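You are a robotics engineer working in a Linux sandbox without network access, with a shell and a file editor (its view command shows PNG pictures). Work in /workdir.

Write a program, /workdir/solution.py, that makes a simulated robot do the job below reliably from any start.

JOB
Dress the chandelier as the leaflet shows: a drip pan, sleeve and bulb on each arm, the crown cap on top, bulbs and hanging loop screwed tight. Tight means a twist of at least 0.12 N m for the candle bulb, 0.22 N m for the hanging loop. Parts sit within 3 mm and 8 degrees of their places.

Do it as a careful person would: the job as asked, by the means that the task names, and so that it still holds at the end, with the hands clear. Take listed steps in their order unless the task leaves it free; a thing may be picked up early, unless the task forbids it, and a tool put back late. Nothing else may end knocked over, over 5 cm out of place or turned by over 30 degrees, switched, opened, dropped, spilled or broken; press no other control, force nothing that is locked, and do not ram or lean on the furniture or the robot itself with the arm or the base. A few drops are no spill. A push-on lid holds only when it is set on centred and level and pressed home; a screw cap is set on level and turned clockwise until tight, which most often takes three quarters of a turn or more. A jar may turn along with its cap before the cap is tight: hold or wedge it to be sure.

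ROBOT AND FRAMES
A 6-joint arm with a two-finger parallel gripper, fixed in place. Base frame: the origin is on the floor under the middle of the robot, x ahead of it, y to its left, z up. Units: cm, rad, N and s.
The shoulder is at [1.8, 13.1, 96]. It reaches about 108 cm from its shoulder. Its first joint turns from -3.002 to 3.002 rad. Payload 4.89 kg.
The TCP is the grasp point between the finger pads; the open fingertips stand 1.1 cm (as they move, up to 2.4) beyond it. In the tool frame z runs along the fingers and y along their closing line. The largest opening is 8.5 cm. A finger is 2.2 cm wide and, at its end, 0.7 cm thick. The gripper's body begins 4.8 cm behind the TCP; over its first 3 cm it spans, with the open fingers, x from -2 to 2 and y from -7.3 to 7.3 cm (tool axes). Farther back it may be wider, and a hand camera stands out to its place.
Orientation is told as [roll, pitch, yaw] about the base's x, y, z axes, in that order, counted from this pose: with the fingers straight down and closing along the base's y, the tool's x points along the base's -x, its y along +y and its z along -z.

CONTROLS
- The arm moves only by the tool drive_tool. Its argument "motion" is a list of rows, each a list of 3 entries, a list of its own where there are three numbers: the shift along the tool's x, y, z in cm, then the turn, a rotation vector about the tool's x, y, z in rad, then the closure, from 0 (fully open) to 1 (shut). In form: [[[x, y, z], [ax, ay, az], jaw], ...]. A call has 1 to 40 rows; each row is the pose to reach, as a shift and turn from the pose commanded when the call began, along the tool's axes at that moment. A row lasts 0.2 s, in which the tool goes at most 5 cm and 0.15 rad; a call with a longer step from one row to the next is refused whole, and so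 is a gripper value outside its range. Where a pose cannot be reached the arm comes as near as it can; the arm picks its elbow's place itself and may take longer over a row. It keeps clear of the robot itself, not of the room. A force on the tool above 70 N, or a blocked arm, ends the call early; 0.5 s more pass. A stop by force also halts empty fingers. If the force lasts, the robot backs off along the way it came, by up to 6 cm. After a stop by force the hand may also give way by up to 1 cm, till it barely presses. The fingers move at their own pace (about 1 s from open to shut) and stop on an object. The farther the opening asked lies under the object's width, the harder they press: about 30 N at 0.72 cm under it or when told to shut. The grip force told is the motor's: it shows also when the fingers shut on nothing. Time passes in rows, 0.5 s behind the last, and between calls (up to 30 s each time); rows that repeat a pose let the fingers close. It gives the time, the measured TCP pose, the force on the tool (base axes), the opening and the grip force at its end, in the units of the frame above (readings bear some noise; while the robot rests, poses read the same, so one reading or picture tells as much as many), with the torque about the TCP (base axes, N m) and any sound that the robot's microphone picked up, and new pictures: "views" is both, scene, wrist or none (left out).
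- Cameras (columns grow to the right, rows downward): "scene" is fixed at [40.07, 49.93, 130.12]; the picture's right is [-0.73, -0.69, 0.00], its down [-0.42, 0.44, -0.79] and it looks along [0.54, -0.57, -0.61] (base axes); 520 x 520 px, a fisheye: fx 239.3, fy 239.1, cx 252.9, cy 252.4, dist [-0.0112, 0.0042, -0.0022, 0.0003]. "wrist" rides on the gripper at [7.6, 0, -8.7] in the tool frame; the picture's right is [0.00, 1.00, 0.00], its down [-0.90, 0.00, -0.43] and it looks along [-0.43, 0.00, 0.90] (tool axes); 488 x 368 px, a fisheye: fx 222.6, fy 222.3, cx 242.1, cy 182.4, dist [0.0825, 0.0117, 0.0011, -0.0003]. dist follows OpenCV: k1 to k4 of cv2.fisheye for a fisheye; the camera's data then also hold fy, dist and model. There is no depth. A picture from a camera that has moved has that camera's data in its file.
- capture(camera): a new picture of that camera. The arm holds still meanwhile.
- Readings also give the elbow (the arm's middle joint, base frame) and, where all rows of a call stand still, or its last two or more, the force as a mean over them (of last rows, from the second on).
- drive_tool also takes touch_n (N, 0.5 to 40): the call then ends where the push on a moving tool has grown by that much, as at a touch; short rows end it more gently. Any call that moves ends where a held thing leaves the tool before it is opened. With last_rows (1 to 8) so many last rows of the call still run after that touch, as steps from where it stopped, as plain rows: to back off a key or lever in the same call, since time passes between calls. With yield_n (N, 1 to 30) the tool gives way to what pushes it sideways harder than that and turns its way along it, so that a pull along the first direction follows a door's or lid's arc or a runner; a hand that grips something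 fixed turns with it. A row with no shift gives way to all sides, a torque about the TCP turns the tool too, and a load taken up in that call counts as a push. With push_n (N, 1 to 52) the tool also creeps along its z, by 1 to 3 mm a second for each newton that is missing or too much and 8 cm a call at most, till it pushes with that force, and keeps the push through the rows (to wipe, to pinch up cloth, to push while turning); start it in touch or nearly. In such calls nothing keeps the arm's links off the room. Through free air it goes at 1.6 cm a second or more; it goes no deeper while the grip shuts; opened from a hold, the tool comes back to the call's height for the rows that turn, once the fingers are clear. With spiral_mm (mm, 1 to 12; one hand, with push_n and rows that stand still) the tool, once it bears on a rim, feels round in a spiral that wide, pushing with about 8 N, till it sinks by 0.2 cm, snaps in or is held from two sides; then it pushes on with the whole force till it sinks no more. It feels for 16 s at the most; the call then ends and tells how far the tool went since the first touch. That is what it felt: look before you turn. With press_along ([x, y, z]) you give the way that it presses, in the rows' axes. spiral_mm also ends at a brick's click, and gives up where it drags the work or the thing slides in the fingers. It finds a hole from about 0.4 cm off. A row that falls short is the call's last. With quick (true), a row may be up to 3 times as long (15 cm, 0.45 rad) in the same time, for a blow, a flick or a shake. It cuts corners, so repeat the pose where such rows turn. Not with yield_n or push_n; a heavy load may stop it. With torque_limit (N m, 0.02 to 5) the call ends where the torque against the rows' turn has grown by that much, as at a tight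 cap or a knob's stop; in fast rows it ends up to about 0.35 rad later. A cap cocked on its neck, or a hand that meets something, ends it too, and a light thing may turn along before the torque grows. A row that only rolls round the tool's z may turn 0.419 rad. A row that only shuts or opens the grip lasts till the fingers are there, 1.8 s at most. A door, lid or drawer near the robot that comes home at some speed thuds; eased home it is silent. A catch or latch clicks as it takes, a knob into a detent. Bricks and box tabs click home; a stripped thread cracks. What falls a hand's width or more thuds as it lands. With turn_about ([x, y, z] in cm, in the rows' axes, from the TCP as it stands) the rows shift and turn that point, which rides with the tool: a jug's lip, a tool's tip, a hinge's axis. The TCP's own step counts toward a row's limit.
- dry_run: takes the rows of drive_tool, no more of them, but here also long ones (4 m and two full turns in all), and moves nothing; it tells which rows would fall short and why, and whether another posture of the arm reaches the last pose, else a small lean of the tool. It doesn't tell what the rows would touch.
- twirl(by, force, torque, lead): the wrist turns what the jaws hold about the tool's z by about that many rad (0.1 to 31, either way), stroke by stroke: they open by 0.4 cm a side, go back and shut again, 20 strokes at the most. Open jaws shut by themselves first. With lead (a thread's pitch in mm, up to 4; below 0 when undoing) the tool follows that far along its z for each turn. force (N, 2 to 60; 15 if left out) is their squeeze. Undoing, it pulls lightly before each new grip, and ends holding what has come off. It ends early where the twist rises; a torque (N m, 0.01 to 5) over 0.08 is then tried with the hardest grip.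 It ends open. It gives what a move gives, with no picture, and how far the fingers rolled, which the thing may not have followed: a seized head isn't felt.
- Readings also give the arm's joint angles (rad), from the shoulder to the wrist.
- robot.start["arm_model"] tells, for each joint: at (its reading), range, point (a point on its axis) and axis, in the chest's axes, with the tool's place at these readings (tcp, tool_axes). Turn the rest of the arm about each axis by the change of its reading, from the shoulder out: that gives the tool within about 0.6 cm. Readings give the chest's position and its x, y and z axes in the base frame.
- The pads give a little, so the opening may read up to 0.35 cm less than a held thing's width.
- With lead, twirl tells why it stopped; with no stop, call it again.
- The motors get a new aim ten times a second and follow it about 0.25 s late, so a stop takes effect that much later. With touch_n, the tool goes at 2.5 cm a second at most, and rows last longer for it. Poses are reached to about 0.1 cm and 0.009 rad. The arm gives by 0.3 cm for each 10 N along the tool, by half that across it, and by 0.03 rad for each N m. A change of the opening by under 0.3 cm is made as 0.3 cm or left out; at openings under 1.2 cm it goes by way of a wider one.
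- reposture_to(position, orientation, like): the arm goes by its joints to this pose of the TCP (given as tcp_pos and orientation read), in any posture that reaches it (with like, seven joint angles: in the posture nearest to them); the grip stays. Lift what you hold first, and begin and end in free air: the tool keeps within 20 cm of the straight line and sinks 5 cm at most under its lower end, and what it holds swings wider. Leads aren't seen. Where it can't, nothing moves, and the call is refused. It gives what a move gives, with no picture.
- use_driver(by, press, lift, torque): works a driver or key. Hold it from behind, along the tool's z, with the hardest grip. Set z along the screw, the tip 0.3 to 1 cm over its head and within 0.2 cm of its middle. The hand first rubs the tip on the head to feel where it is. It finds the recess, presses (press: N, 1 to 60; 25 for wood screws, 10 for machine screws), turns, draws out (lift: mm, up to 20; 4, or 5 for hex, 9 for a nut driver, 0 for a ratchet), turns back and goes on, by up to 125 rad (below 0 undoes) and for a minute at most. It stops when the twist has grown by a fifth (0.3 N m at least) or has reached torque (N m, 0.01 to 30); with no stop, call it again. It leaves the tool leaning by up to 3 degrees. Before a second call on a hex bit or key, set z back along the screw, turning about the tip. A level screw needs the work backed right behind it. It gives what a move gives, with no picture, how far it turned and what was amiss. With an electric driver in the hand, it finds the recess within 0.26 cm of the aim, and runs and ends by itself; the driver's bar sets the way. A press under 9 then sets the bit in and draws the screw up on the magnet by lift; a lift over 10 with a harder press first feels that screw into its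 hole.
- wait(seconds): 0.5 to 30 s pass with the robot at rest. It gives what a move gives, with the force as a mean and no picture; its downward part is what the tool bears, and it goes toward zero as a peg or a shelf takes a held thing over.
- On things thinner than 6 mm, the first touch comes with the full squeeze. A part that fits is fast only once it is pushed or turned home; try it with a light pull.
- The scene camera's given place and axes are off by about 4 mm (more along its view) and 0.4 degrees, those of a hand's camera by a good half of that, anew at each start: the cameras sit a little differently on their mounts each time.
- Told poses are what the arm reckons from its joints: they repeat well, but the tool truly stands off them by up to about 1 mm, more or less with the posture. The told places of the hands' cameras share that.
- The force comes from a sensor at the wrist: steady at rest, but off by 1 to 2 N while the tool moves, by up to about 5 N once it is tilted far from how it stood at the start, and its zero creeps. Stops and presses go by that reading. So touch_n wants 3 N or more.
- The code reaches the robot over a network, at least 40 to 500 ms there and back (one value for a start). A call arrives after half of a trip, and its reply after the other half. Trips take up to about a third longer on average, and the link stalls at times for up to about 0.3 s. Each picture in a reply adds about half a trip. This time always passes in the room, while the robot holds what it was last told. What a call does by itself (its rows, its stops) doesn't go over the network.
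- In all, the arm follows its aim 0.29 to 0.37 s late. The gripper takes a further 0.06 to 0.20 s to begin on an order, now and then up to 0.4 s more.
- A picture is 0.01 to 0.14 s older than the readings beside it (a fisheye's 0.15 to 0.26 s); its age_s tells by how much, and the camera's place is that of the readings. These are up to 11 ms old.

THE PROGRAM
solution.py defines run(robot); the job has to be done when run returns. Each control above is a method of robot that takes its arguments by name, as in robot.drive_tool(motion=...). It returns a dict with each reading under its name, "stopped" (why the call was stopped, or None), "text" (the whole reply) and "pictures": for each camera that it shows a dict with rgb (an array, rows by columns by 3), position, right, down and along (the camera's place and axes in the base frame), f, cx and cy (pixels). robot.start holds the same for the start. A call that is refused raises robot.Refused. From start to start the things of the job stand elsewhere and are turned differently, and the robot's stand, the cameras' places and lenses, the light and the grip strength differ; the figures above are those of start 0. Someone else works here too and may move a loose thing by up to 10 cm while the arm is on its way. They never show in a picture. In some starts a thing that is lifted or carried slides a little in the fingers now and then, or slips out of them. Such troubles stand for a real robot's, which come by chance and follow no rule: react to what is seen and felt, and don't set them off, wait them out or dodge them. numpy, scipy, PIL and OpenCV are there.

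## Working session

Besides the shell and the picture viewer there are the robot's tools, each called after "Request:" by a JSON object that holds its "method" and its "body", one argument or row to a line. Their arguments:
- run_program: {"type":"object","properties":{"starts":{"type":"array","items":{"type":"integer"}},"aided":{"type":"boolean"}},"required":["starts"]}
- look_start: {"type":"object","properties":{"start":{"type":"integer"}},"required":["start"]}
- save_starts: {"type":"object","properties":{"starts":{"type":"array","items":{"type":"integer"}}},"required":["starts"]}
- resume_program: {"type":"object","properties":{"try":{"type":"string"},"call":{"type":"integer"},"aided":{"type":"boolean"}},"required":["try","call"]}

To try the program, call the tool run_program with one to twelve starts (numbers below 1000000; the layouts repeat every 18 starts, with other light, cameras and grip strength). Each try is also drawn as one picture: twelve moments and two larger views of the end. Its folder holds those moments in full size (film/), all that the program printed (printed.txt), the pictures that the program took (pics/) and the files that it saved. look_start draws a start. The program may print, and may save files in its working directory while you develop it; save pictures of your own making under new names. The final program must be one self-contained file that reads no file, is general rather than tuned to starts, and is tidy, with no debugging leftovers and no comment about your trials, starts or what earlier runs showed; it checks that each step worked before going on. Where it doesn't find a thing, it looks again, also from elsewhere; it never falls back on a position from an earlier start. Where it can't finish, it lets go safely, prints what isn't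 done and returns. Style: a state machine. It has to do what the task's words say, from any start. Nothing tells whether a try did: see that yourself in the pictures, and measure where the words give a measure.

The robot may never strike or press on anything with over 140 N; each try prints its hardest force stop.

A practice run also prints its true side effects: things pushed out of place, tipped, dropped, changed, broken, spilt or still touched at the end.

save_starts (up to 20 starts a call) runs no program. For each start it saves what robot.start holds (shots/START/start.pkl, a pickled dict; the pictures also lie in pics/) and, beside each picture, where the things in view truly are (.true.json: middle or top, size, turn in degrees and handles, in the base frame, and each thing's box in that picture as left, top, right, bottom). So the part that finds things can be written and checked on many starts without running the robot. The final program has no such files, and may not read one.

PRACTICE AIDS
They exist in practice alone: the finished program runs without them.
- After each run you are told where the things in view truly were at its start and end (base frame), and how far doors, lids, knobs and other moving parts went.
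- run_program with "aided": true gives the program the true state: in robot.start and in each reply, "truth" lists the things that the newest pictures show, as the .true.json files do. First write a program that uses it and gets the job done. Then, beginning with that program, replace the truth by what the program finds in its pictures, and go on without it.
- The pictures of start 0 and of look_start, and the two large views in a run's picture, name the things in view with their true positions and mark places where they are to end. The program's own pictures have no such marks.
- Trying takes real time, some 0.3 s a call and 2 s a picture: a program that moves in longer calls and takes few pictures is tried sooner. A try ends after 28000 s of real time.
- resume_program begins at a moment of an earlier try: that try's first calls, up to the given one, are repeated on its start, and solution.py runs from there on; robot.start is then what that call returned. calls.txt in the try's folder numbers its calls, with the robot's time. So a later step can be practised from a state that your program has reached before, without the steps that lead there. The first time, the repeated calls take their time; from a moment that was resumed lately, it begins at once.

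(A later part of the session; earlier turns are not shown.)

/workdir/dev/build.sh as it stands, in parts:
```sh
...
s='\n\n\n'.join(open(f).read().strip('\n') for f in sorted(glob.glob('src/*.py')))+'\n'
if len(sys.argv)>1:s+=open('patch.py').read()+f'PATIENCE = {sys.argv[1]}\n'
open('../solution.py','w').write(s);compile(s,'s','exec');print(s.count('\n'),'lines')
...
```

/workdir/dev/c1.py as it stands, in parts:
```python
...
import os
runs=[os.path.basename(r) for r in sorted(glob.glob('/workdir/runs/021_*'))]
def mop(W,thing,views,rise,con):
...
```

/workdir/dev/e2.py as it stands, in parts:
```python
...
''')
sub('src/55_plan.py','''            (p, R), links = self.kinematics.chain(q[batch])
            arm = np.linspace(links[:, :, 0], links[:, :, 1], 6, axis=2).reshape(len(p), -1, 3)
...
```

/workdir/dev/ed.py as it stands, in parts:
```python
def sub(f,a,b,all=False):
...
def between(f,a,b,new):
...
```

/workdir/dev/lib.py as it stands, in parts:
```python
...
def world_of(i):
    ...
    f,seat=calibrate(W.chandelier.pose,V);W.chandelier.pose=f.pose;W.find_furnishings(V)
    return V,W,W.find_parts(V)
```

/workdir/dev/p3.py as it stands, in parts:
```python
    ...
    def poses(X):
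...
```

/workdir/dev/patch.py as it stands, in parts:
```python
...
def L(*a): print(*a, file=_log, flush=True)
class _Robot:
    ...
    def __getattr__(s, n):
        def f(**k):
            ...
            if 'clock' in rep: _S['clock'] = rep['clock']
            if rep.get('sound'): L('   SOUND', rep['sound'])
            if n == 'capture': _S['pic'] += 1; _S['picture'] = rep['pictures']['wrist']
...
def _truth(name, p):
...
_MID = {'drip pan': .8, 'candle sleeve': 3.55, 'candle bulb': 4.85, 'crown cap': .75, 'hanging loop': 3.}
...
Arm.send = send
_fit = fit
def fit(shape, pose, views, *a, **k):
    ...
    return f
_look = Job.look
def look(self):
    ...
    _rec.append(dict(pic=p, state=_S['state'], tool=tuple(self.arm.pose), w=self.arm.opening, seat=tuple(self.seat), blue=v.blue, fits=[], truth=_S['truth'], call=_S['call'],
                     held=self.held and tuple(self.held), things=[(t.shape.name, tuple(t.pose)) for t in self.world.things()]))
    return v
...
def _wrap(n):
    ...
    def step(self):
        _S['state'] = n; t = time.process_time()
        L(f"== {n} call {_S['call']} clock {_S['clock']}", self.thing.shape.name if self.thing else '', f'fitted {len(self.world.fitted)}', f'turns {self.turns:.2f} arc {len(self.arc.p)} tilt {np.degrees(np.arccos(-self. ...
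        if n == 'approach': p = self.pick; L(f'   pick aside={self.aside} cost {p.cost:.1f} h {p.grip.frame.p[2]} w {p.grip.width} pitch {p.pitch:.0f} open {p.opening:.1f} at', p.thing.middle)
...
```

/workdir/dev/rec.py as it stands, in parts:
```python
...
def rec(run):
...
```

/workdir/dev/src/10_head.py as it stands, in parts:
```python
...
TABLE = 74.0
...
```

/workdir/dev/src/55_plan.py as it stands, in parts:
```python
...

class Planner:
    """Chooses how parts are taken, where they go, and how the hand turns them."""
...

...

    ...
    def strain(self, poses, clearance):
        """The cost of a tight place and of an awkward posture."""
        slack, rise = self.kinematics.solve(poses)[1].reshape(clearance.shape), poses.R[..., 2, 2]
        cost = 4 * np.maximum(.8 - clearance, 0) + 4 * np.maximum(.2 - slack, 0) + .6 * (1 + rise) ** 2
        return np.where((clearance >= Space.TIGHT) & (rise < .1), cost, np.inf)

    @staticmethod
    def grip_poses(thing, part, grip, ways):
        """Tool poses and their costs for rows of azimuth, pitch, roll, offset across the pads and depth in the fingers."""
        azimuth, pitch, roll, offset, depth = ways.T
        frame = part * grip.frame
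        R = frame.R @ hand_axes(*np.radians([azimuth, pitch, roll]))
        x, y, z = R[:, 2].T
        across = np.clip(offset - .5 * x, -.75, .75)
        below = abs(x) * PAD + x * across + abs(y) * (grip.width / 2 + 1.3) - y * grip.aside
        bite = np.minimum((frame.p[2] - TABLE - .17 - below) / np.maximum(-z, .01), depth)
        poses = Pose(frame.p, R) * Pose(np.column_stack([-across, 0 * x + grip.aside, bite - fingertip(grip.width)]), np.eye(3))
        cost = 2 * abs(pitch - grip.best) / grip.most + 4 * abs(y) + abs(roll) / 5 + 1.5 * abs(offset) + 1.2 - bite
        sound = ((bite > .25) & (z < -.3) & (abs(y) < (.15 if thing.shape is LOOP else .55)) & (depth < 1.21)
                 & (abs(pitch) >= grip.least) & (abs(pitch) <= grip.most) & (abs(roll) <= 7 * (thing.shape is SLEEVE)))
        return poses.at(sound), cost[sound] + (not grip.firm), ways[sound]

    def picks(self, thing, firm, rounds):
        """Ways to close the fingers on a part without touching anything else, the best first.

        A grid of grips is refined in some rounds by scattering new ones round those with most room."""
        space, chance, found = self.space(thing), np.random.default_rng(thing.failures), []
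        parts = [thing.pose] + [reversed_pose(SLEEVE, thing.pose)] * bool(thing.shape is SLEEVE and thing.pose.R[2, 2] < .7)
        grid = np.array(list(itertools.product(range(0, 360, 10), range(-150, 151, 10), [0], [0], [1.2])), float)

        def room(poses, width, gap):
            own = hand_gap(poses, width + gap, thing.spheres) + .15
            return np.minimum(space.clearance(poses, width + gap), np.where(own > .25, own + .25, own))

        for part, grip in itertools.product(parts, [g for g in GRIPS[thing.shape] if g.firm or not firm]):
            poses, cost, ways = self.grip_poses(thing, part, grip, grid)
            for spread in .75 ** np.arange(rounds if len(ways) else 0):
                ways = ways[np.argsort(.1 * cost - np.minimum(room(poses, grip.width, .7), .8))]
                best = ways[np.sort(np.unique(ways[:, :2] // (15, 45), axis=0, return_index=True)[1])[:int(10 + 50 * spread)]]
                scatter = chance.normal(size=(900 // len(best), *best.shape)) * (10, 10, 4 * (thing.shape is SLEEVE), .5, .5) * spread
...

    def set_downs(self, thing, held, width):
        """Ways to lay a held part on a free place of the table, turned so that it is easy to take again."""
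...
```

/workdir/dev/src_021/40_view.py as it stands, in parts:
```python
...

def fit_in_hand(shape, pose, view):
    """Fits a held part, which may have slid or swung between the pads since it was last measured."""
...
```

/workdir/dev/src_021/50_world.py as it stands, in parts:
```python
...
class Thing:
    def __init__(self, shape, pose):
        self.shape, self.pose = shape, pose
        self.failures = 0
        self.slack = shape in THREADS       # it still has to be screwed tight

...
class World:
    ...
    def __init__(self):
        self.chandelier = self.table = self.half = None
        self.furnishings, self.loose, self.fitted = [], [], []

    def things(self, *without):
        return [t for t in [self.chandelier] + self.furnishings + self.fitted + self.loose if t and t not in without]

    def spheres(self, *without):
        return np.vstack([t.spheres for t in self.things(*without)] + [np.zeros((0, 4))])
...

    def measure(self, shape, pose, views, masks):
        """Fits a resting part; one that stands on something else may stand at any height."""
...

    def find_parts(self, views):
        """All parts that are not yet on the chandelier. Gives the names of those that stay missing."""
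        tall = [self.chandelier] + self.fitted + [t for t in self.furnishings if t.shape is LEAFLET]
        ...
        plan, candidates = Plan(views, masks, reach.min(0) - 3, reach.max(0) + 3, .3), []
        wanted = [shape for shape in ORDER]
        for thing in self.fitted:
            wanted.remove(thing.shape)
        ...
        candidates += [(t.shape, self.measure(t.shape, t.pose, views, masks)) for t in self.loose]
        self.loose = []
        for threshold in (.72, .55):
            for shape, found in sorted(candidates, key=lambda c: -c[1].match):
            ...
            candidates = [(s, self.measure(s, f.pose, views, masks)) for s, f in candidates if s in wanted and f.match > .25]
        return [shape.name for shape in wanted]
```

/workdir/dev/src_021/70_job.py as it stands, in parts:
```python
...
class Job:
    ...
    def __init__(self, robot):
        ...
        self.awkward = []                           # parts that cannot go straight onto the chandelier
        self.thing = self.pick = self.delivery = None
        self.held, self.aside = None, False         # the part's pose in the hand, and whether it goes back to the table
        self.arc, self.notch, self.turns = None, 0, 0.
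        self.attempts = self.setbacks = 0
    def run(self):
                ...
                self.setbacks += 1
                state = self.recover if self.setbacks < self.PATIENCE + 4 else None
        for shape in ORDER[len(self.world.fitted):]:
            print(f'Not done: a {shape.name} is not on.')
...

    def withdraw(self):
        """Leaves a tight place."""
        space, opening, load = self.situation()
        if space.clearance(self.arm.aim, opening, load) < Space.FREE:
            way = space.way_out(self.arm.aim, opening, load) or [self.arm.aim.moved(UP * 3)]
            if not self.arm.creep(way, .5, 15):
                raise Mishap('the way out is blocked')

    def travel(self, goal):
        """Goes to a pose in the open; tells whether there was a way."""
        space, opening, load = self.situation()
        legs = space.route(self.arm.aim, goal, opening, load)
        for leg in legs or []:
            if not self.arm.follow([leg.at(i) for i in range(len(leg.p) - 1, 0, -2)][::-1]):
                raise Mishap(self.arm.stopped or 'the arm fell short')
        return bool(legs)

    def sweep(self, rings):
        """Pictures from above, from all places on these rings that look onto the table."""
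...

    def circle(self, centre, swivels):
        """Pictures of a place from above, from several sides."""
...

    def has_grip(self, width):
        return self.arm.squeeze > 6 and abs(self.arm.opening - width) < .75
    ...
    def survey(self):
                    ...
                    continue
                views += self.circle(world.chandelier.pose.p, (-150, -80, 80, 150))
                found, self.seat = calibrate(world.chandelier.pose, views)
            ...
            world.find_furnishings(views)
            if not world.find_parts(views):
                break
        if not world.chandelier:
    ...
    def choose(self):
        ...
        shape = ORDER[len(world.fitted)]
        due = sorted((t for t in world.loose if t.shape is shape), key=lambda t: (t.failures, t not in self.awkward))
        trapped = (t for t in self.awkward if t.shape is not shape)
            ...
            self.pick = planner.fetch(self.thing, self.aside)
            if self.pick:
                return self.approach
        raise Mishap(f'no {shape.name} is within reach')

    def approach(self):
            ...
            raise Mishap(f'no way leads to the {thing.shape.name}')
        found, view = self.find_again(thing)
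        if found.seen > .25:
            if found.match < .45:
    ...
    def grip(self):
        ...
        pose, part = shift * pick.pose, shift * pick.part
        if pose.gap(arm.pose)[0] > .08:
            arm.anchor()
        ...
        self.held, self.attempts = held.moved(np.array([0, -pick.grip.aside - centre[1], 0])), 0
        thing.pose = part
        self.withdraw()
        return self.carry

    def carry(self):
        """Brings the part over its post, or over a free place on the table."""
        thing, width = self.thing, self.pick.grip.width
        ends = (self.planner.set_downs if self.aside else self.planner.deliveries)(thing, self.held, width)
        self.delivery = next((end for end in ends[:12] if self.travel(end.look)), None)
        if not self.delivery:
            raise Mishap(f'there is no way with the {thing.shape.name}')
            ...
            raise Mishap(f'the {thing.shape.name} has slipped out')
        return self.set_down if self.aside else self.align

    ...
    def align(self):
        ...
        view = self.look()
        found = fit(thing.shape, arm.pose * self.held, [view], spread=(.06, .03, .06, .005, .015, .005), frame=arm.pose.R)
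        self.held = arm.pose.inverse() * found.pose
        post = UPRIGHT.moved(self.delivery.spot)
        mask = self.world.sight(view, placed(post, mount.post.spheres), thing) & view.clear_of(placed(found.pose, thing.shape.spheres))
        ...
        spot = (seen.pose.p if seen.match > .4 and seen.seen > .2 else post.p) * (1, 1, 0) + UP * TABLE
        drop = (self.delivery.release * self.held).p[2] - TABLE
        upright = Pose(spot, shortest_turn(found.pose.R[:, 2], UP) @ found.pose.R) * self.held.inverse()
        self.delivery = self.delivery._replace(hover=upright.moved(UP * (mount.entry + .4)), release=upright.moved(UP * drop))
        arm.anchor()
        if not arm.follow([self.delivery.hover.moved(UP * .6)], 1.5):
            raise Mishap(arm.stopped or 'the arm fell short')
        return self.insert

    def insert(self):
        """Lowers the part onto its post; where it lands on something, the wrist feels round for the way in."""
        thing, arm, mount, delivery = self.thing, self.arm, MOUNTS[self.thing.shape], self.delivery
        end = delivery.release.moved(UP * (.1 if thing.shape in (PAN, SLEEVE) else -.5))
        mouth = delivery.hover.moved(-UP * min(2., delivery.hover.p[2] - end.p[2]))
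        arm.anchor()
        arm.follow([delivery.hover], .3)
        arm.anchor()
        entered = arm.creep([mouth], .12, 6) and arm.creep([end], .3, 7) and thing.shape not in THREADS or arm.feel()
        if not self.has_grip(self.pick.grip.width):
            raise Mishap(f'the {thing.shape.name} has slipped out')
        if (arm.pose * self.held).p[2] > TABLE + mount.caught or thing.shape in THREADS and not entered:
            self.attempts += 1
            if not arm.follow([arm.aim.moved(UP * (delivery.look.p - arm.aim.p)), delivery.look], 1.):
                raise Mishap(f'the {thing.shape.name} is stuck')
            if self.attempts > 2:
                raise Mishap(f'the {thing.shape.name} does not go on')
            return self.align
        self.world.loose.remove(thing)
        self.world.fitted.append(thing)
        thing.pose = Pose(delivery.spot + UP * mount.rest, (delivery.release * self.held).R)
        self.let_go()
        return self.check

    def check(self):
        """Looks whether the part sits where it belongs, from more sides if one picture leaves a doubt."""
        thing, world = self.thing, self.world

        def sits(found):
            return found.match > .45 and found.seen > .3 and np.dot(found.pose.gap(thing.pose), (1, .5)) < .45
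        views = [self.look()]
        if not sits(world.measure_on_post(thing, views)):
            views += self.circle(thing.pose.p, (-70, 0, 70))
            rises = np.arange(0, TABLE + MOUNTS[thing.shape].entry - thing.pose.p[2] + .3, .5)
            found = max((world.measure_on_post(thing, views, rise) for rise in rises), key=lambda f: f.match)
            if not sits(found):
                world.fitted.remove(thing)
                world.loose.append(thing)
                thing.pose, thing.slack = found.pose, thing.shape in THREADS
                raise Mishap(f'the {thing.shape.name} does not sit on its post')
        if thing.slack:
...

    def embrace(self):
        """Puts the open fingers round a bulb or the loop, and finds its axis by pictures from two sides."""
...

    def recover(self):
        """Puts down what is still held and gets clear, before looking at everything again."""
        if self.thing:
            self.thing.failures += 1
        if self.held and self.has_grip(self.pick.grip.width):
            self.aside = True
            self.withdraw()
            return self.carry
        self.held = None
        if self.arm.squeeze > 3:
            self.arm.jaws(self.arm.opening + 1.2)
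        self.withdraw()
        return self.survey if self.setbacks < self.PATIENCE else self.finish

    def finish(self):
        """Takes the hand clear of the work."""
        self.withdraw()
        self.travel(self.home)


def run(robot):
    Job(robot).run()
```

```bash
cd /workdir/dev; cat > e3.py <<'E'
from ed import *
W='src/50_world.py';J='src/70_job.py';P='src/55_plan.py';V='src/40_view.py'
sub(W,'''        self.failures = 0
''','')
sub(W,'''        self.furnishings, self.loose, self.fitted = [], [], []
''','''        self.furnishings, self.loose, self.fitted = [], [], []
        self.failed = []        # tool poses in which taking or putting on a part went wrong

    def failures(self, thing):
        return sum(np.linalg.norm(pose.p - thing.middle) < 6 for pose in self.failed)
''')
between(W,'    def measure(self','    def find_parts','''    @staticmethod
    def measure(shape, pose, views, masks, **options):
        """Fits a resting part; one that stands on something else may stand at any height."""
        spheres = placed(pose, shape.spheres)
        rise, lean = (.1, .01) if (spheres[:, 2] - spheres[:, 3]).min() > TABLE + .3 else (.005, 1e-4)
        return fit(shape, pose, views, masks, (1, 1, rise, lean, lean, 1 if abs(pose.R[2, 2]) < .9 else 1e-4),
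                   contrast=ANY_CONTRAST if pose.p[2] > TABLE + 7 else None, **options)

    def measure_nearby(self, thing, view):
        """Fits a resting part in a close picture; if it has rolled or been nudged, its surroundings are searched."""
        shape, masks = thing.shape, [self.sight(view, thing.spheres, thing)]
        found = self.measure(shape, thing.pose, [view], masks)
        if found.match > .65:
            return found
        others, yaws = self.spheres(thing), (-.35, 0, .35) if abs(thing.pose.R[2, 2]) < .9 else (0,)
        starts = [thing.pose.turned(turn(UP * yaw), thing.middle).moved((x, y, 0))
                  for x, y, yaw in itertools.product(np.arange(-2, 3), np.arange(-2, 3), yaws)]
        fits = [self.measure(shape, start, [view], masks, spans=(8, 6, 4, 3, 2, 1.5, 1, 1)) for start in starts]
        fits = [f for f in fits if f.match > max(.6, found.match + .15) and f.seen > .5]
        return max([found] + [f for f in fits if touching(placed(f.pose, shape.spheres), others) > -.8], key=lambda f: f.match)

    def measure_on_post(self, thing, views, highest=0.):
        """Fits a part that is on its post, where it may sit higher than thought, up to this height."""
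        shape, fits = thing.shape, []
        for rise in np.arange(0, max(highest - thing.pose.p[2], .1), .5):
            pose = thing.pose.moved(UP * rise)
            masks = [self.sight(view, placed(pose, shape.spheres), thing) for view in views]
            found = [fit(shape, pose, views, masks, (.08, .08, .2, .02, .02, .2 if shape is LOOP else 1e-4), contrast=contrast)
                     for contrast in (None, ANY_CONTRAST)]
            fits += [(f.match - .08 * (rise > 0) - (f.seen < .3), f) for f in found]
        return max(fits, key=lambda f: f[0])[1]

''')
sub(W,'''        wanted = [shape for shape in ORDER]
''','''        wanted = list(ORDER)
''')
sub(W,'''        self.loose = []
        for threshold''','''        before, self.loose = self.loose, []
        for threshold''')
sub(W,'''        return [shape.name for shape in wanted]''','''        return wanted, before''')
sub(W,'''        """All parts that are not yet on the chandelier. Gives the names of those that stay missing."""''',
'''        """Looks for all parts that are not yet on the chandelier, and tells whether it found them.

        A part that stays missing keeps its last place, to be kept clear of and looked at from close by."""''')
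sub(W,'''        return wanted, before''','''        self.loose += [t for t in before if t.shape in wanted
                       and not any(np.linalg.norm(t.middle - new.middle) < 2 for new in self.loose)]
        return not wanted''')

# planner
sub(P,'''        cost = 4 * np.maximum(.8 - clearance, 0) + 4 * np.maximum(.2 - slack, 0) + .6 * (1 + rise) ** 2
''','''        cost = 4 * np.maximum(.8 - clearance, 0) + 4 * np.maximum(.2 - slack, 0) + .6 * (1 + rise) ** 2
        for failed in self.world.failed:
            cost += 2 * ((np.linalg.norm(poses.p - failed.p, axis=-1) < 3) & ((poses.R * failed.R).sum((-1, -2)) > 2.75))
''')
sub(P,'"""The cost of a tight place and of an awkward posture."""','"""The cost of a tight place, of an awkward posture, and of repeating a failure."""')
sub(P,'np.random.default_rng(thing.failures)','np.random.default_rng(self.world.failures(thing))')

# view
between(V,'def fit_in_hand','class Plan','''def fit_in_hand(shape, pose, view, margin):
    """Fits a held part. It counts as slid or swung between the pads if it then matches better by this margin."""
    tool = view.tool
    snug = max((fit(shape, pose, [view], None, (.06, .03, .06, .005, .015, .005), tool.R, (3, 2, 1.5, 1, 1), contrast)
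                for contrast in (None, ANY_CONTRAST)), key=lambda found: found.match)

    def loosely(start, spans):
        return fit(shape, start, [view], None, (.25, .03, .25, .01, .1, .01), tool.R, spans, ANY_CONTRAST)

    def merit(found):
        return (found.match - .35) * found.seen - np.dot(found.pose.gap(pose), (.03, .1))
    starts = [pose.turned(turn(tool.R[:, 1] * swing), tool.p).moved(tool.R @ (x, 0, z))
              for x, z, swing in itertools.product((-.9, -.45, 0, .45, .9), (-.7, 0, .7, 1.4), (-.3, 0, .3))]
    rough = sorted((loosely(start, (5, 3, 2)) for start in starts), key=merit)[-5:]
    slid = max((loosely(found.pose, (2, 1.5, 1, 1)) for found in rough), key=merit)
    return slid if merit(slid) > merit(snug) + margin else snug


''')

# job
between(J,'        self.thing = self.pick = self.delivery = None','        self.held, self.aside','''        self.thing = self.pick = self.delivery = None
        self.venture = None                         # the pose that is to blame if the present step goes wrong
''')
sub(J,'''                state = self.recover if self.setbacks < self.PATIENCE + 4 else None
''','''                state = None if state == self.finish else self.recover if self.setbacks < self.PATIENCE else self.finish
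''')
between(J,'    def withdraw(self)','    def sweep','''    def withdraw(self):
        """Leaves a tight place."""
        space, opening, load = self.situation()
        if space.clearance(self.arm.aim, opening, load) < Space.FREE:
            way = space.way_out(self.arm.aim, opening, load) or [self.arm.aim.moved(UP * 3)]
            if not self.arm.creep(way, .5, 15):
                raise Mishap(self.arm.stopped or 'the way out is blocked')

    def travel(self, goal):
        """Goes to a pose in the open; tells whether it got there."""
        space, opening, load = self.situation()
        legs = space.route(self.arm.aim, goal, opening, load)
        arrived = legs and all(self.arm.follow([leg.at(i) for i in range(len(leg.p) - 1, 0, -2)][::-1]) for leg in legs)
        if legs and self.arm.stopped:
            raise Mishap(self.arm.stopped)
        return bool(arrived)

''')
between(J,'    def circle','    def has_grip','''    def circle(self, target, swivels, tilt, places):
        """Pictures of a point from several sides, with the point at one of these places in the tool frame."""
        views = []
        for R in hand_axes(self.kinematics.outward(target) + np.radians(swivels), tilt):
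            if any(self.travel(Pose(target - R @ place, R)) for place in places):
                views.append(self.look())
        return views

''')
sub(J,'''self.circle(world.chandelier.pose.p, (-150, -80, 80, 150))''','''self.circle(world.chandelier.pose.p + 14 * UP, (-150, -80, 80, 150), -.1, [(-15, 0, 20), (-11, 0, 20), (-7, 0, 21)])''')
sub(J,'''            if not world.find_parts(views):
''','''            if world.find_parts(views):
''')
sub(J,'key=lambda t: (t.failures, t not in self.awkward))','key=lambda t: (world.failures(t), t not in self.awkward))')
sub(J,'''            if self.pick:
                return self.approach''','''            if self.pick:
                self.venture = self.pick.pose
                return self.approach''')
sub(J,'''        found, view = self.find_again(thing)
        if found.seen > .25:''','''        found = self.world.measure_nearby(thing, self.look())
        if found.seen > .25:''')
between(J,'        found, view = self.find_again(thing)\n        shift','        if pose.gap(arm.pose)[0] > .08','''        found = self.world.measure_nearby(thing, self.look())
        shift = found.pose * thing.pose.inverse() if found.match > .5 and found.seen > .25 else UPRIGHT
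        pose, part, thing.pose = shift * pick.pose, shift * pick.part, shift * thing.pose
        if np.dot(pose.gap(pick.pose), (1, 3)) > 1:
            self.withdraw()
            return self.choose
''')
sub(J,'''        thing.pose = part
        self.withdraw()
        return self.carry
''','''        thing.pose = part
        try:
            self.withdraw()
        except Mishap:
            if self.has_grip(pick.grip.width):
                arm.creep([pose], .3)
            self.let_go()
            raise
        return self.carry
''')
sub(J,'''        self.delivery = next((end for end in ends[:12] if self.travel(end.look)), None)
''','''        self.venture = None
        self.delivery = next((end for end in ends[:12] if self.travel(end.look)), None)
''')
sub(J,'''        return self.set_down if self.aside else self.align''','''        self.venture = self.delivery.release
        return self.set_down if self.aside else self.align''')
sub(J,'''        found, view = self.find_again(thing)
        if found.match < .45:''','''        found = self.world.measure_nearby(thing, self.look())
        if found.match < .45:''')
sub(J,'''        found = fit(thing.shape, arm.pose * self.held, [view], spread=(.06, .03, .06, .005, .015, .005), frame=arm.pose.R)
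        self.held = arm.pose.inverse() * found.pose
''','''        drop = (self.delivery.release * self.held).p[2] - TABLE
        found = fit_in_hand(thing.shape, arm.pose * self.held, view, .03 if self.attempts else .15)
        slid, self.held = found.pose.gap(arm.pose * self.held), arm.pose.inverse() * found.pose
        if np.dot(slid, (1, 5)) > .8 and self.attempts < 3:
            self.attempts += 1
            return self.carry
''')
sub(J,'''        drop = (self.delivery.release * self.held).p[2] - TABLE
        upright''','''        upright''')
between(J,'    def insert','    def embrace','''    def insert(self):
        """Lowers the part onto its post; where it lands on something, the wrist feels round for the way in."""
        thing, arm, mount, delivery = self.thing, self.arm, MOUNTS[self.thing.shape], self.delivery
        end = delivery.release.moved(UP * (.1 if thing.shape in (PAN, SLEEVE) else -.5))
        mouth = delivery.hover.moved(-UP * min(2., delivery.hover.p[2] - end.p[2]))

        def excess():
            """How far the part is still too high, if it is still held."""
            return (arm.pose * self.held).p[2] - TABLE - mount.caught if self.has_grip(self.pick.grip.width) else 0.
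        for goal, step, touch in ((delivery.hover, .3, 6), (mouth, .12, 6), (end, .3, 7)):
            arm.anchor()
            if not arm.creep([goal], step, touch):
                break
        confined = (thing.shape is LOOP or excess() > 0) and arm.feel()
        if excess() > .3 * confined and arm.creep([arm.aim.moved(UP * (delivery.look.p - arm.aim.p)), delivery.look], .5, 12):
            self.attempts += 1
            if self.attempts > 3:
                raise Mishap(f'the {thing.shape.name} does not go on')
            return self.align
        self.world.loose.remove(thing)
        self.world.fitted.append(thing)
        thing.pose = Pose(delivery.spot + UP * mount.rest, (delivery.release * self.held).R)
        self.let_go()
        return self.check

    def check(self):
        """Looks whether the part sits where it belongs, from more sides if one picture leaves a doubt."""
        thing, world, views = self.thing, self.world, [self.look()]
        for swivels in ((), (-60, 0, 60), (-120, 120, 180)):
            views += self.circle(thing.middle, swivels, .45, [(4, 0, 10), (3, 0, 15), (2, 0, 20)]) if swivels else []
            found = world.measure_on_post(thing, views, TABLE + MOUNTS[thing.shape].entry + .3)
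            if found.match > .5 and found.seen > .3 and np.dot(found.pose.gap(thing.pose), (1, .5)) < .45:
                self.venture, self.setbacks = None, self.setbacks * thing.slack
                return self.embrace if thing.slack else self.choose
        if thing.shape in THREADS and not thing.slack:
            thing.slack = True
            return self.embrace
        world.fitted.remove(thing)
        world.loose.append(thing)
        thing.pose = found.pose
        raise Mishap(f'the {thing.shape.name} does not sit on its post')

''')
sub(J,'''        if thing.shape in THREADS and not thing.slack:
            thing.slack = True
            return self.embrace
''','''        if thing.shape in THREADS and not thing.slack:
            thing.slack = True
            raise Mishap(f'the {thing.shape.name} is not home')
''')
between(J,'    def recover','def run(robot)','''    def recover(self):
        """Puts down what is still held and gets clear, before looking at everything again."""
        if self.venture:
            self.world.failed.append(self.venture)
        self.venture = None
        if self.held and self.has_grip(self.pick.grip.width):
            self.aside = True
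            self.withdraw()
            return self.carry
        self.held = None
        if self.arm.squeeze > 3:
            self.arm.jaws(self.arm.opening + 1.2)
        self.withdraw()
        return self.survey

    def finish(self):
        """Lowers what is still held until it rests on something, and takes the hand clear of the work."""
        if self.arm.squeeze > 3:
            if self.held:
                self.arm.creep([self.arm.aim.moved(UP * (TABLE - self.arm.aim.p[2]))], .5, 7)
            self.held = None
            self.arm.jaws(self.arm.opening + 1.6)
        self.withdraw()
        self.travel(self.home)


''')
sub('patch.py',"np.arccos(-self.arc.R[0, 2, 2])","np.arccos(min(1, -self.arc.R[0, 2, 2]))")
sub('patch.py',"held=self.held and","table=self.world.table and (tuple(self.world.table), self.world.half), held=self.held and")
between('patch.py','_fit = fit','_look = Job.look','''def _logged(name, function, get):
    def f(*a, **k):
        r = function(*a, **k); shape, pose = get(*a); m = UP * _MID.get(shape.name, 0)
        L(f"   {name} pic{_S['pic']} {shape.name} match {r.match:.2f} seen {r.seen:.2f} at", r.pose.apply(m), 'moved', r.pose.p - pose.p, np.degrees(turn_of(r.pose.R @ pose.R.T)).round(1), _truth(shape.name, r.pose.apply(m)))
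        if _rec: _rec[-1]['fits'].append((shape.name, tuple(pose), tuple(r.pose)))
        return r
    return f
fit_in_hand = _logged('hand', fit_in_hand, lambda s, p, *a: (s, p))
World.measure_nearby = _logged('near', World.measure_nearby, lambda w, t, *a: (t.shape, t.pose))
World.measure_on_post = _logged('post', World.measure_on_post, lambda w, t, *a: (t.shape, t.pose))
''')
sub('patch.py',"            if rep.get('sound')","            if 'leant' in rep.get('text', ''): L('   LEANT', rep['text'][rep['text'].index('leant') - 14:][:70].replace(chr(10), ' '), rep['joint angles'])\n            if rep.get('sound')")
sub('lib.py',"return V,W,W.find_parts(V)","return V,W,not W.find_parts(V)")
E
python3 e3.py && ./build.sh 4
cat > n1.py <<'E'
from rec import *
import os
rng=np.random.default_rng(0);runs=[os.path.basename(r) for r in sorted(glob.glob('/workdir/runs/021_*'))]
for k in eval(sys.argv[1]):
  if k>=len(runs):continue
  run=runs[k];o=[];T=0
  for n,r in enumerate(rec(run),1):
    if r['state'] not in('approach','set_down','grip') or not r['fits']:continue
    v=view(run,n);W=world_at(r);s=SH[r['fits'][0][0]];pose=Pose(*r['fits'][0][1]);ref=Pose(*r['fits'][0][2])
    t=min((t for t in W.loose+W.fitted if t.shape is s),key=lambda t:np.linalg.norm(t.pose.p-pose.p));t.pose=pose
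    f=W.measure_nearby(t,v);a=np.linalg.norm(f.pose.p-ref.p)
    t.pose=f.pose;t.pose=t.pose.turned(turn(UP*rng.normal()*.15),t.middle).moved(np.append(rng.normal(size=2)*.8,0));t0=time.time()
    g=W.measure_nearby(t,v);T=max(T,time.time()-t0);b=np.linalg.norm(Thing(s,g.pose).middle-Thing(s,f.pose).middle)
    if a>.1 or b>.12 or f.match<.6:o.append(f"{r['state'][0]}{n}{s.name.split()[1][0]} m{f.match:.2f} a{a:.2f} m{g.match:.2f} b{b:.2f}".replace('0.','.'))
  print(run[4:],f'{T:.1f}s',' | '.join(o))
E
./par.sh n1.py
```

```text
1557 lines
start1 0.6s g22b m.55 a.00 m.18 b.85 | g36p m.64 a.00 m.73 b.16 | g40p m.50 a.00 m.10 b.86 | a59b m.06 a.00 m.05 b.86
start13 0.6s g38p m.63 a.00 m.66 b.17
start7 0.6s g22p m.67 a.00 m.60 b.19 | g26p m.61 a.00 m.61 b.18
start11 0.7s g32p m.61 a.00 m.69 b.19
start2 0.7s g19b m.44 a.00 m.16 b1.19 | g29p m.51 a.00 m.51 b.01 | g33p m.60 a.00 m.67 b.20 | g37p m.60 a.00 m.65 b.19
start9 0.6s s21b m.77 a1.18 m.77 b.01 | s38b m.84 a1.11 m.84 b.00 | g54p m.61 a.00 m.75 b.19 | a61p m.00 a.00 m.04 b1.57 | g77p m.68 a.00 m.62 b.16 | g81p m.58 a.00 m.21 b1.74
```

Request:
{"method": "run_program", "body": {
  "starts": [0,3,4,5,6,8,10,12,14,15,16,17],
  "aided": true
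}}

```text
start 0: the program ran to its end; ended at 2464 s after 680 calls; force stops 0; side effects: none; picture: runs/024_start0/film.png
truly, at the start (base frame, cm): drip pan middle [74.1, 38.4, 74.8], turned 22.0 degrees; candle sleeve middle [65.7, 52.6, 77.5], turned 155.0 degrees; drip pan middle [61.1, 44.3, 74.8], turned 63.0 degrees; candle sleeve middle [64.7, 33.7, 77.5], turned 41.0 degrees; drip pan middle [72.0, 17.9, 74.8], turned -120.0 degrees; candle sleeve middle [59.8, 7.2, 77.5], turned 122.0 degrees; drip pan middle [50.2, 2.8, 74.8], turned -33.0 degrees; candle sleeve middle [79.3, 46.2, 77.5], turned 66.0 degrees; crown cap middle [57.9, -41.5, 74.7], turned -30.0 degrees; candle bulb middle [82.3, -11.0, 75.7], turned 140.0 degrees; candle bulb middle [51.7, -18.1, 75.7], turned 154.0 degrees; candle bulb middle [77.1, -8.8, 75.7], turned 31.0 degrees; candle bulb middle [87.5, 2.5, 75.7], turned 97.0 degrees; hanging loop middle [73.5, -39.2, 75.0], turned -5.0 degrees
truly, at the end (base frame, cm): drip pan middle [61.6, 15.0, 83.6], turned 60.0 degrees; candle sleeve middle [61.6, 14.9, 86.7], turned -36.0 degrees; drip pan middle [81.4, 15.0, 83.6], turned 63.0 degrees; candle sleeve middle [81.4, -4.8, 86.7], turned -158.0 degrees; drip pan middle [61.7, -4.9, 83.6], turned -125.0 degrees; candle sleeve middle [61.7, -4.9, 86.7], turned -33.0 degrees; drip pan middle [81.4, -4.9, 83.6], turned -31.0 degrees; candle sleeve middle [81.4, 14.9, 86.7], turned -123.0 degrees; crown cap middle [62.4, -34.1, 74.7], turned -16.0 degrees; candle bulb middle [61.6, 14.9, 93.7], turned -95.0 degrees; candle bulb middle [61.6, -4.9, 93.7], turned -55.0 degrees; candle bulb middle [81.4, -4.9, 93.7], turned -112.0 degrees; candle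 bulb middle [81.4, 14.9, 93.7], turned -75.0 degrees; hanging loop middle [73.5, -39.2, 75.0], turned -5.0 degrees
approach: the candle bulb is no longer where it was
grip: stopped in row 19: the held thing left the tool; the commanded pose is now the measured one
carry: stopped in row 5: the held thing left the tool; the commanded pose is now the measured one
carry: stopped in row 9: the held thing left the tool; the commanded pose is now the measured one
Not done: a crown cap is not on.
Not done: a hanging loop is not on.

start 3: the program ran to its end; ended at 2639 s after 758 calls; force stops 0; side effects: none; picture: runs/024_start3/film.png
truly, at the start (base frame, cm): drip pan middle [71.4, 65.3, 74.8], turned 129.0 degrees; candle sleeve middle [57.0, 38.5, 75.1], turned 131.0 degrees; drip pan middle [82.0, 53.6, 74.8], turned -129.0 degrees; candle sleeve middle [51.7, 42.0, 77.5], turned 160.0 degrees; drip pan middle [61.0, 58.5, 74.8], turned -149.0 degrees; candle sleeve middle [55.0, 68.0, 77.5], turned 79.0 degrees; drip pan middle [60.9, -16.8, 74.8], turned 18.0 degrees; candle sleeve middle [81.6, 43.5, 78.7], turned 172.0 degrees; crown cap middle [68.8, 16.2, 74.7], turned -115.0 degrees; candle bulb middle [80.2, 23.0, 75.7], turned -53.0 degrees; candle bulb middle [89.4, 21.2, 75.7], turned -177.0 degrees; candle bulb middle [60.9, -6.0, 75.7], turned 50.0 degrees; candle bulb middle [55.3, 10.1, 75.7], turned -26.0 degrees; hanging loop middle [90.7, 6.1, 75.0], turned 157.0 degrees
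truly, at the end (base frame, cm): drip pan middle [61.5, 15.2, 83.6], turned 126.0 degrees; candle sleeve middle [61.6, 15.1, 86.7], turned 102.0 degrees; drip pan middle [81.4, 15.2, 83.6], turned 80.0 degrees; candle sleeve middle [61.6, 34.9, 86.7], turned -1.0 degrees; drip pan middle [61.5, 35.0, 83.6], turned -154.0 degrees; candle sleeve middle [81.4, 34.9, 86.7], turned -109.0 degrees; drip pan middle [81.4, 34.9, 83.6], turned 20.0 degrees; crown cap middle [71.4, 25.1, 98.0], turned 57.0 degrees; candle bulb middle [61.6, 34.9, 93.7], turned 166.0 degrees; candle bulb middle [61.6, 15.1, 93.7], turned 143.0 degrees; candle bulb middle [81.4, 15.1, 93.7], turned -70.0 degrees; candle bulb middle [81.4, 34.9, 93.7], turned -128.0 degrees; hanging loop middle [71.5, 25.0, 101.7], turned 75.0 degrees

start 4: the program ran to its end; ended at 2953 s after 754 calls; force stops 0; side effects: none; picture: runs/024_start4/film.png
truly, at the start (base frame, cm): drip pan middle [90.7, -14.5, 74.8], turned -131.0 degrees; candle sleeve middle [69.9, -37.8, 77.5], turned -82.0 degrees; drip pan middle [87.0, 5.7, 74.8], turned 175.0 degrees; candle sleeve middle [78.2, -6.1, 77.5], turned 166.0 degrees; drip pan middle [50.5, -25.5, 74.8], turned 61.0 degrees; candle sleeve middle [63.6, -1.9, 77.5], turned -62.0 degrees; drip pan middle [24.9, -60.5, 74.8], turned -14.0 degrees; candle sleeve middle [65.9, -21.1, 77.5], turned 122.0 degrees; crown cap middle [60.2, -61.6, 74.7], turned -130.0 degrees; candle bulb middle [36.5, -27.4, 75.7], turned 73.0 degrees; candle bulb middle [39.7, -58.6, 75.7], turned -112.0 degrees; candle bulb middle [45.5, -18.2, 75.7], turned -121.0 degrees; candle bulb middle [42.2, -36.7, 75.7], turned -13.0 degrees; hanging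 loop middle [54.5, -42.5, 75.0], turned -138.0 degrees
truly, at the end (base frame, cm): drip pan middle [61.2, -18.9, 83.6], turned -109.0 degrees; candle sleeve middle [61.1, -18.9, 86.7], turned 92.0 degrees; drip pan middle [47.1, -32.9, 83.6], turned 174.0 degrees; candle sleeve middle [75.2, -32.8, 86.7], turned 6.0 degrees; drip pan middle [61.1, -46.9, 83.6], turned 72.0 degrees; candle sleeve middle [61.2, -46.9, 86.7], turned 108.0 degrees; drip pan middle [75.2, -32.9, 83.6], turned 7.0 degrees; candle sleeve middle [47.1, -32.9, 86.7], turned -40.0 degrees; crown cap middle [61.1, -32.9, 98.0], turned 40.0 degrees; candle bulb middle [61.2, -18.9, 93.7], turned 124.0 degrees; candle bulb middle [75.2, -32.9, 93.7], turned -103.0 degrees; candle bulb middle [61.2, -46.9, 93.7], turned -95.0 degrees; candle bulb middle [47.2, -32.9, 93.7], turned -85.0 degrees; hanging loop middle [61.2, -32.9, 101.7], turned 69.0 degrees

start 5: the program ran to its end; ended at 2639 s after 723 calls; force stops 0; side effects: none; picture: runs/024_start5/film.png
truly, at the start (base frame, cm): drip pan middle [34.1, 14.7, 74.8], turned 159.0 degrees; candle sleeve middle [70.5, 14.4, 77.5], turned -76.0 degrees; drip pan middle [45.6, 28.1, 74.8], turned -52.0 degrees; candle sleeve middle [73.6, 6.8, 75.1], turned -59.0 degrees; drip pan middle [48.6, -3.0, 74.8], turned 100.0 degrees; candle sleeve middle [60.1, -12.6, 77.5], turned -51.0 degrees; drip pan middle [61.2, -21.4, 74.8], turned 49.0 degrees; candle sleeve middle [63.7, 6.9, 77.5], turned 139.0 degrees; crown cap middle [82.3, 5.0, 74.7], turned 45.0 degrees; candle bulb middle [77.3, -8.7, 75.7], turned 111.0 degrees; candle bulb middle [96.9, -24.3, 75.7], turned -38.0 degrees; candle bulb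 middle [95.0, -36.3, 75.7], turned 154.0 degrees; candle bulb middle [61.2, 3.7, 75.7], turned 101.0 degrees; hanging loop middle [81.5, -28.6, 75.0], turned -15.0 degrees
truly, at the end (base frame, cm): drip pan middle [54.2, -2.4, 83.6], turned -4.0 degrees; candle sleeve middle [54.2, -2.5, 86.7], turned 125.0 degrees; drip pan middle [82.3, -2.5, 83.6], turned -61.0 degrees; candle sleeve middle [82.3, -2.4, 86.7], turned 57.0 degrees; drip pan middle [68.2, -16.4, 83.6], turned 97.0 degrees; candle sleeve middle [68.3, 11.5, 86.7], turned 117.0 degrees; drip pan middle [68.3, 11.6, 83.6], turned 66.0 degrees; candle sleeve middle [68.2, -16.5, 86.7], turned -12.0 degrees; crown cap middle [68.3, -2.5, 98.0], turned -120.0 degrees; candle bulb middle [68.2, 11.5, 93.7], turned 63.0 degrees; candle bulb middle [82.2, -2.5, 93.7], turned -104.0 degrees; candle bulb middle [54.2, -2.5, 93.7], turned -92.0 degrees; candle bulb middle [68.2, -16.5, 93.7], turned 165.0 degrees; hanging loop middle [68.2, -2.5, 101.7], turned 70.0 degrees
approach: the crown cap is no longer where it was

start 6: the simulator could not run this start; take another

start 8: the program ran to its end; ended at 2760 s after 809 calls; force stops 0; side effects: none; picture: runs/024_start8/film.png
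truly, at the start (base frame, cm): drip pan middle [90.7, 4.6, 74.8], turned -19.0 degrees; candle sleeve middle [84.8, -26.0, 77.5], turned -151.0 degrees; drip pan middle [72.5, -23.8, 74.8], turned -31.0 degrees; candle sleeve middle [55.9, -16.3, 77.5], turned 157.0 degrees; drip pan middle [77.0, -0.5, 74.8], turned 59.0 degrees; candle sleeve middle [56.1, -32.5, 77.5], turned 87.0 degrees; drip pan middle [41.5, -22.9, 74.8], turned 5.0 degrees; candle sleeve middle [62.7, 3.2, 77.5], turned -72.0 degrees; crown cap middle [28.9, -56.1, 74.7], turned 117.0 degrees; candle bulb middle [57.9, -38.0, 75.7], turned -18.0 degrees; candle bulb middle [47.8, -31.9, 75.7], turned 53.0 degrees; candle bulb middle [42.4, -54.2, 75.7], turned -113.0 degrees; candle bulb middle [21.6, -46.5, 75.7], turned -168.0 degrees; hanging loop middle [67.5, -31.9, 75.0], turned 153.0 degrees
truly, at the end (base frame, cm): drip pan middle [61.2, -11.8, 83.6], turned -13.0 degrees; candle sleeve middle [75.1, -25.8, 86.7], turned 49.0 degrees; drip pan middle [61.1, -39.8, 83.6], turned 137.0 degrees; candle sleeve middle [61.1, -11.8, 86.7], turned -3.0 degrees; drip pan middle [47.2, -25.8, 83.6], turned 63.0 degrees; candle sleeve middle [47.1, -25.8, 86.7], turned -73.0 degrees; drip pan middle [75.2, -25.8, 83.6], turned 5.0 degrees; candle sleeve middle [61.1, -39.9, 86.7], turned 98.0 degrees; crown cap middle [61.1, -25.8, 98.0], turned -75.0 degrees; candle bulb middle [61.2, -11.8, 93.7], turned 110.0 degrees; candle bulb middle [75.2, -25.8, 93.7], turned -105.0 degrees; candle bulb middle [47.2, -25.8, 93.7], turned -90.0 degrees; candle bulb middle [61.2, -39.8, 93.7], turned -96.0 degrees; hanging loop middle [61.2, -25.8, 101.7], turned 25.0 degrees
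grip: stopped in row 5: the held thing left the tool; the commanded pose is now the measured one
grip: the fingers missed the candle bulb

start 10: the program ran to its end; ended at 2634 s after 762 calls; force stops 0; side effects: none; picture: runs/024_start10/film.png
truly, at the start (base frame, cm): drip pan middle [49.1, -9.9, 74.8], turned 44.0 degrees; candle sleeve middle [71.1, -8.4, 77.5], turned 159.0 degrees; drip pan middle [69.5, 1.0, 74.8], turned 41.0 degrees; candle sleeve middle [52.2, -17.0, 75.1], turned -84.0 degrees; drip pan middle [74.4, -15.7, 74.8], turned -92.0 degrees; candle sleeve middle [63.4, -6.6, 75.1], turned -44.0 degrees; drip pan middle [12.2, -50.6, 74.8], turned -149.0 degrees; candle sleeve middle [59.8, -1.1, 77.5], turned -158.0 degrees; crown cap middle [51.2, -69.0, 74.7], turned -55.0 degrees; candle bulb middle [30.8, -27.0, 75.7], turned -167.0 degrees; candle bulb middle [38.3, -22.0, 75.7], turned -122.0 degrees; candle bulb middle [27.7, -72.0, 75.7], turned 138.0 degrees; candle bulb middle [22.7, -67.3, 75.7], turned -140.0 degrees; hanging loop middle [44.1, -48.9, 75.0], turned -82.0 degrees
truly, at the end (base frame, cm): 
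align: the arm fell short
approach: the candle bulb is no longer where it was

start 12: the simulator could not run this start; take another

start 14: the simulator could not run this start; take another

start 15: the simulator could not run this start; take another

start 16: the program ran to its end; ended at 3131 s after 919 calls; force stops 0; side effects: none; picture: runs/024_start16/film.png
truly, at the start (base frame, cm): drip pan middle [80.9, -5.5, 74.8], turned 150.0 degrees; candle sleeve middle [75.8, -26.3, 77.5], turned 107.0 degrees; drip pan middle [93.1, -1.8, 74.8], turned 20.0 degrees; candle sleeve middle [49.8, -30.1, 77.5], turned 59.0 degrees; drip pan middle [64.2, -24.3, 74.8], turned 128.0 degrees; candle sleeve middle [51.2, -22.6, 77.5], turned 104.0 degrees; drip pan middle [52.8, -50.7, 74.8], turned 116.0 degrees; candle sleeve middle [68.4, -29.6, 77.5], turned 77.0 degrees; crown cap middle [41.5, -67.3, 74.7], turned 166.0 degrees; candle bulb middle [30.0, -62.3, 75.7], turned 152.0 degrees; candle bulb middle [65.2, -47.0, 75.7], turned -74.0 degrees; candle bulb middle [42.4, -38.8, 75.7], turned -75.0 degrees; candle bulb middle [68.5, -58.4, 75.7], turned 39.0 degrees; hanging loop middle [63.9, -66.1, 75.0], turned 95.0 degrees
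truly, at the end (base frame, cm): drip pan middle [71.6, -36.5, 83.6], turned 147.0 degrees; candle sleeve middle [43.7, -36.4, 86.7], turned -81.0 degrees; drip pan middle [57.6, -50.4, 83.6], turned 29.0 degrees; candle sleeve middle [57.7, -50.5, 86.7], turned -138.0 degrees; drip pan middle [57.7, -22.4, 83.6], turned 125.0 degrees; candle sleeve middle [57.7, -22.4, 86.7], turned -57.0 degrees; drip pan middle [43.7, -36.4, 83.6], turned 76.0 degrees; candle sleeve middle [71.6, -36.3, 86.7], turned -119.0 degrees; crown cap middle [57.6, -36.3, 98.0], turned -17.0 degrees; candle bulb middle [71.6, -36.4, 93.7], turned -106.0 degrees; candle bulb middle [57.6, -50.4, 93.7], turned -106.0 degrees; candle bulb middle [43.6, -36.4, 93.7], turned -93.0 degrees; candle bulb middle [57.6, -22.4, 93.7], turned 103.0 degrees; hanging loop middle [57.6, -36.4, 102.2], turned 67.0 degrees
stroke: the hand cannot get round the hanging loop
check: the hanging loop does not sit on its post
grip: stopped in row 4: the force on the tool changed by as much as was asked; the commanded pose now lies on the row's line, as far along as the tool got
approach: the hanging loop is no longer where it was
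Not done: a hanging loop is not on.

start 17: the program ran to its end; ended at 2980 s after 761 calls; force stops 0; side effects: none; picture: runs/024_start17/film.png
truly, at the start (base frame, cm): drip pan middle [70.2, -19.3, 74.8], turned 149.0 degrees; candle sleeve middle [48.8, -16.6, 77.5], turned -32.0 degrees; drip pan middle [80.7, -25.9, 74.8], turned -13.0 degrees; candle sleeve middle [36.1, -29.7, 77.5], turned 79.0 degrees; drip pan middle [58.7, -35.4, 74.8], turned -109.0 degrees; candle sleeve middle [48.6, -55.1, 77.5], turned -94.0 degrees; drip pan middle [13.9, -52.3, 74.8], turned 142.0 degrees; candle sleeve middle [65.2, -5.1, 77.5], turned 154.0 degrees; crown cap middle [31.7, -66.5, 74.7], turned -9.0 degrees; candle bulb middle [23.0, -76.7, 75.7], turned -61.0 degrees; candle bulb middle [39.5, -30.8, 75.7], turned -62.0 degrees; candle bulb middle [28.1, -37.7, 75.7], turned -118.0 degrees; candle bulb middle [47.2, -61.7, 75.7], turned 143.0 degrees; hanging loop middle [10.6, -60.3, 75.0], turned 105.0 degrees
truly, at the end (base frame, cm): drip pan middle [36.6, -43.5, 83.6], turned 147.0 degrees; candle sleeve middle [36.5, -43.5, 86.7], turned 138.0 degrees; drip pan middle [50.5, -57.5, 83.6], turned -8.0 degrees; candle sleeve middle [50.6, -57.5, 86.7], turned -115.0 degrees; drip pan middle [64.5, -43.5, 83.6], turned -88.0 degrees; candle sleeve middle [50.6, -29.5, 86.7], turned 107.0 degrees; drip pan middle [50.6, -29.4, 83.6], turned 145.0 degrees; candle sleeve middle [64.5, -43.5, 86.7], turned -40.0 degrees; crown cap middle [50.6, -43.4, 98.0], turned 156.0 degrees; candle bulb middle [64.5, -43.5, 93.7], turned -82.0 degrees; candle bulb middle [50.5, -57.5, 93.7], turned -167.0 degrees; candle bulb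 middle [36.5, -43.5, 93.7], turned -174.0 degrees; candle bulb middle [50.6, -29.5, 93.7], turned 86.0 degrees; hanging loop middle [50.5, -43.5, 101.7], turned 55.0 degrees
grip: stopped in row 10: the held thing left the tool; the commanded pose is now the measured one
```

```bash
cd /workdir/dev; for s in 6 12 14 15; do echo "== $s"; ls ../runs/024_start$s 2>&1 | head; tail -3 ../runs/024_start$s/log.txt 2>/dev/null | cut -c1-200; done; grep -H LEANT ../runs/024_*/log.txt | cut -c1-200; grep -h SOUND ../runs/024_*/log.txt | sort | uniq -c; grep -h "cpu" ../runs/024_*/log.txt | sort -k2 -n | tail -5
```

```text
== 6
log.txt
pics
printed.txt
solution.py
   #44 n14 touch_ [ 24.95 -71.18  77.42] e [0.05 0.05 0.3 ] [ 4  0 -7] F [-0.2 -0.5  0.6] T [ 0.04 -0.05 -0.04] w 2.84 16.1 row 14: the force on the tool changed by as much a
   #45 n3 [ 24.95 -71.18  77.43] e [0.   0.   0.01] [0 0 0] F [-0.4 -0.2  0. ] T [ 0.05 -0.09 -0.05] w 4.88 0.0 
   #46 n14 touch_ [ 25.63 -73.1   83.02] e [ 0.06  0.07 -0.03] [0 0 0] F [-0.4 -0.2 -0.5] T [ 0.06 -0.07 -0.08] w 4.88 0.0 
== 12
log.txt
pics
printed.txt
solution.py
   #30 n30 [ 68.67 -36.73 109.43] e [-0.03  0.06  0.03] [-4 -2 -1] F [0.3 0.1 0.1] T [-0.03  0.04 -0.01] w 8.53 0.0 
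   #32 n32 [ 48.76 -52.58 109.39] e [-0.02  0.07 -0.01] [-2  0 -1] F [ 0.4  0.5 -0.3] T [-0.1   0.06 -0.01] w 8.53 0.1 
   #34 n31 [ 62.07 -59.24 109.41] e [0.02 0.02 0.01] [1 2 2] F [-0.1  0.6 -0.6] T [-0.1  -0.01  0.02] w 8.53 0.0 
== 14
log.txt
pics
printed.txt
solution.py
   #35 n32 [ 81.23  20.17 108.98] e [-0.1  -0.01 -0.02] [3 2 2] F [ 0.5 -0.2  0.2] T [0.03 0.06 0.03] w 8.51 0.1 
   #37 n9 [ 73.45  38.98 108.94] e [-0.09 -0.01 -0.06] [-1  0  2] F [ 0.5 -0.2  0. ] T [0.03 0.05 0.02] w 8.51 0.2 
   #39 n32 [ 57.31  34.68 108.99] e [-0.08  0.02 -0.01] [-2 -1  5] F [ 1.2 -0.4 -0.3] T [0.07 0.19 0.02] w 8.51 0.1 
== 15
log.txt
pics
printed.txt
solution.py
   #28 n29 [ 65.7  -40.72 109.4 ] e [-0.04  0.    0.  ] [0 0 0] F [ 0.3 -1.  -0.1] T [0.16 0.02 0.  ] w 8.51 0.0 
   #30 n32 [ 44.68 -55.14 109.39] e [-0.08  0.02 -0.01] [0 0 0] F [ 0.5 -0.3 -0.5] T [0.04 0.07 0.  ] w 8.51 0.1 
   #32 n31 [ 57.46 -62.63 109.38] e [-0.08  0.05 -0.02] [ 0  4 -2] F [ 0.5 -0.9 -0.1] T [ 0.11  0.06 -0.03] w 8.51 0.0 
   cpu 72
   cpu 73
   cpu 73
   cpu 75
   cpu 95
```

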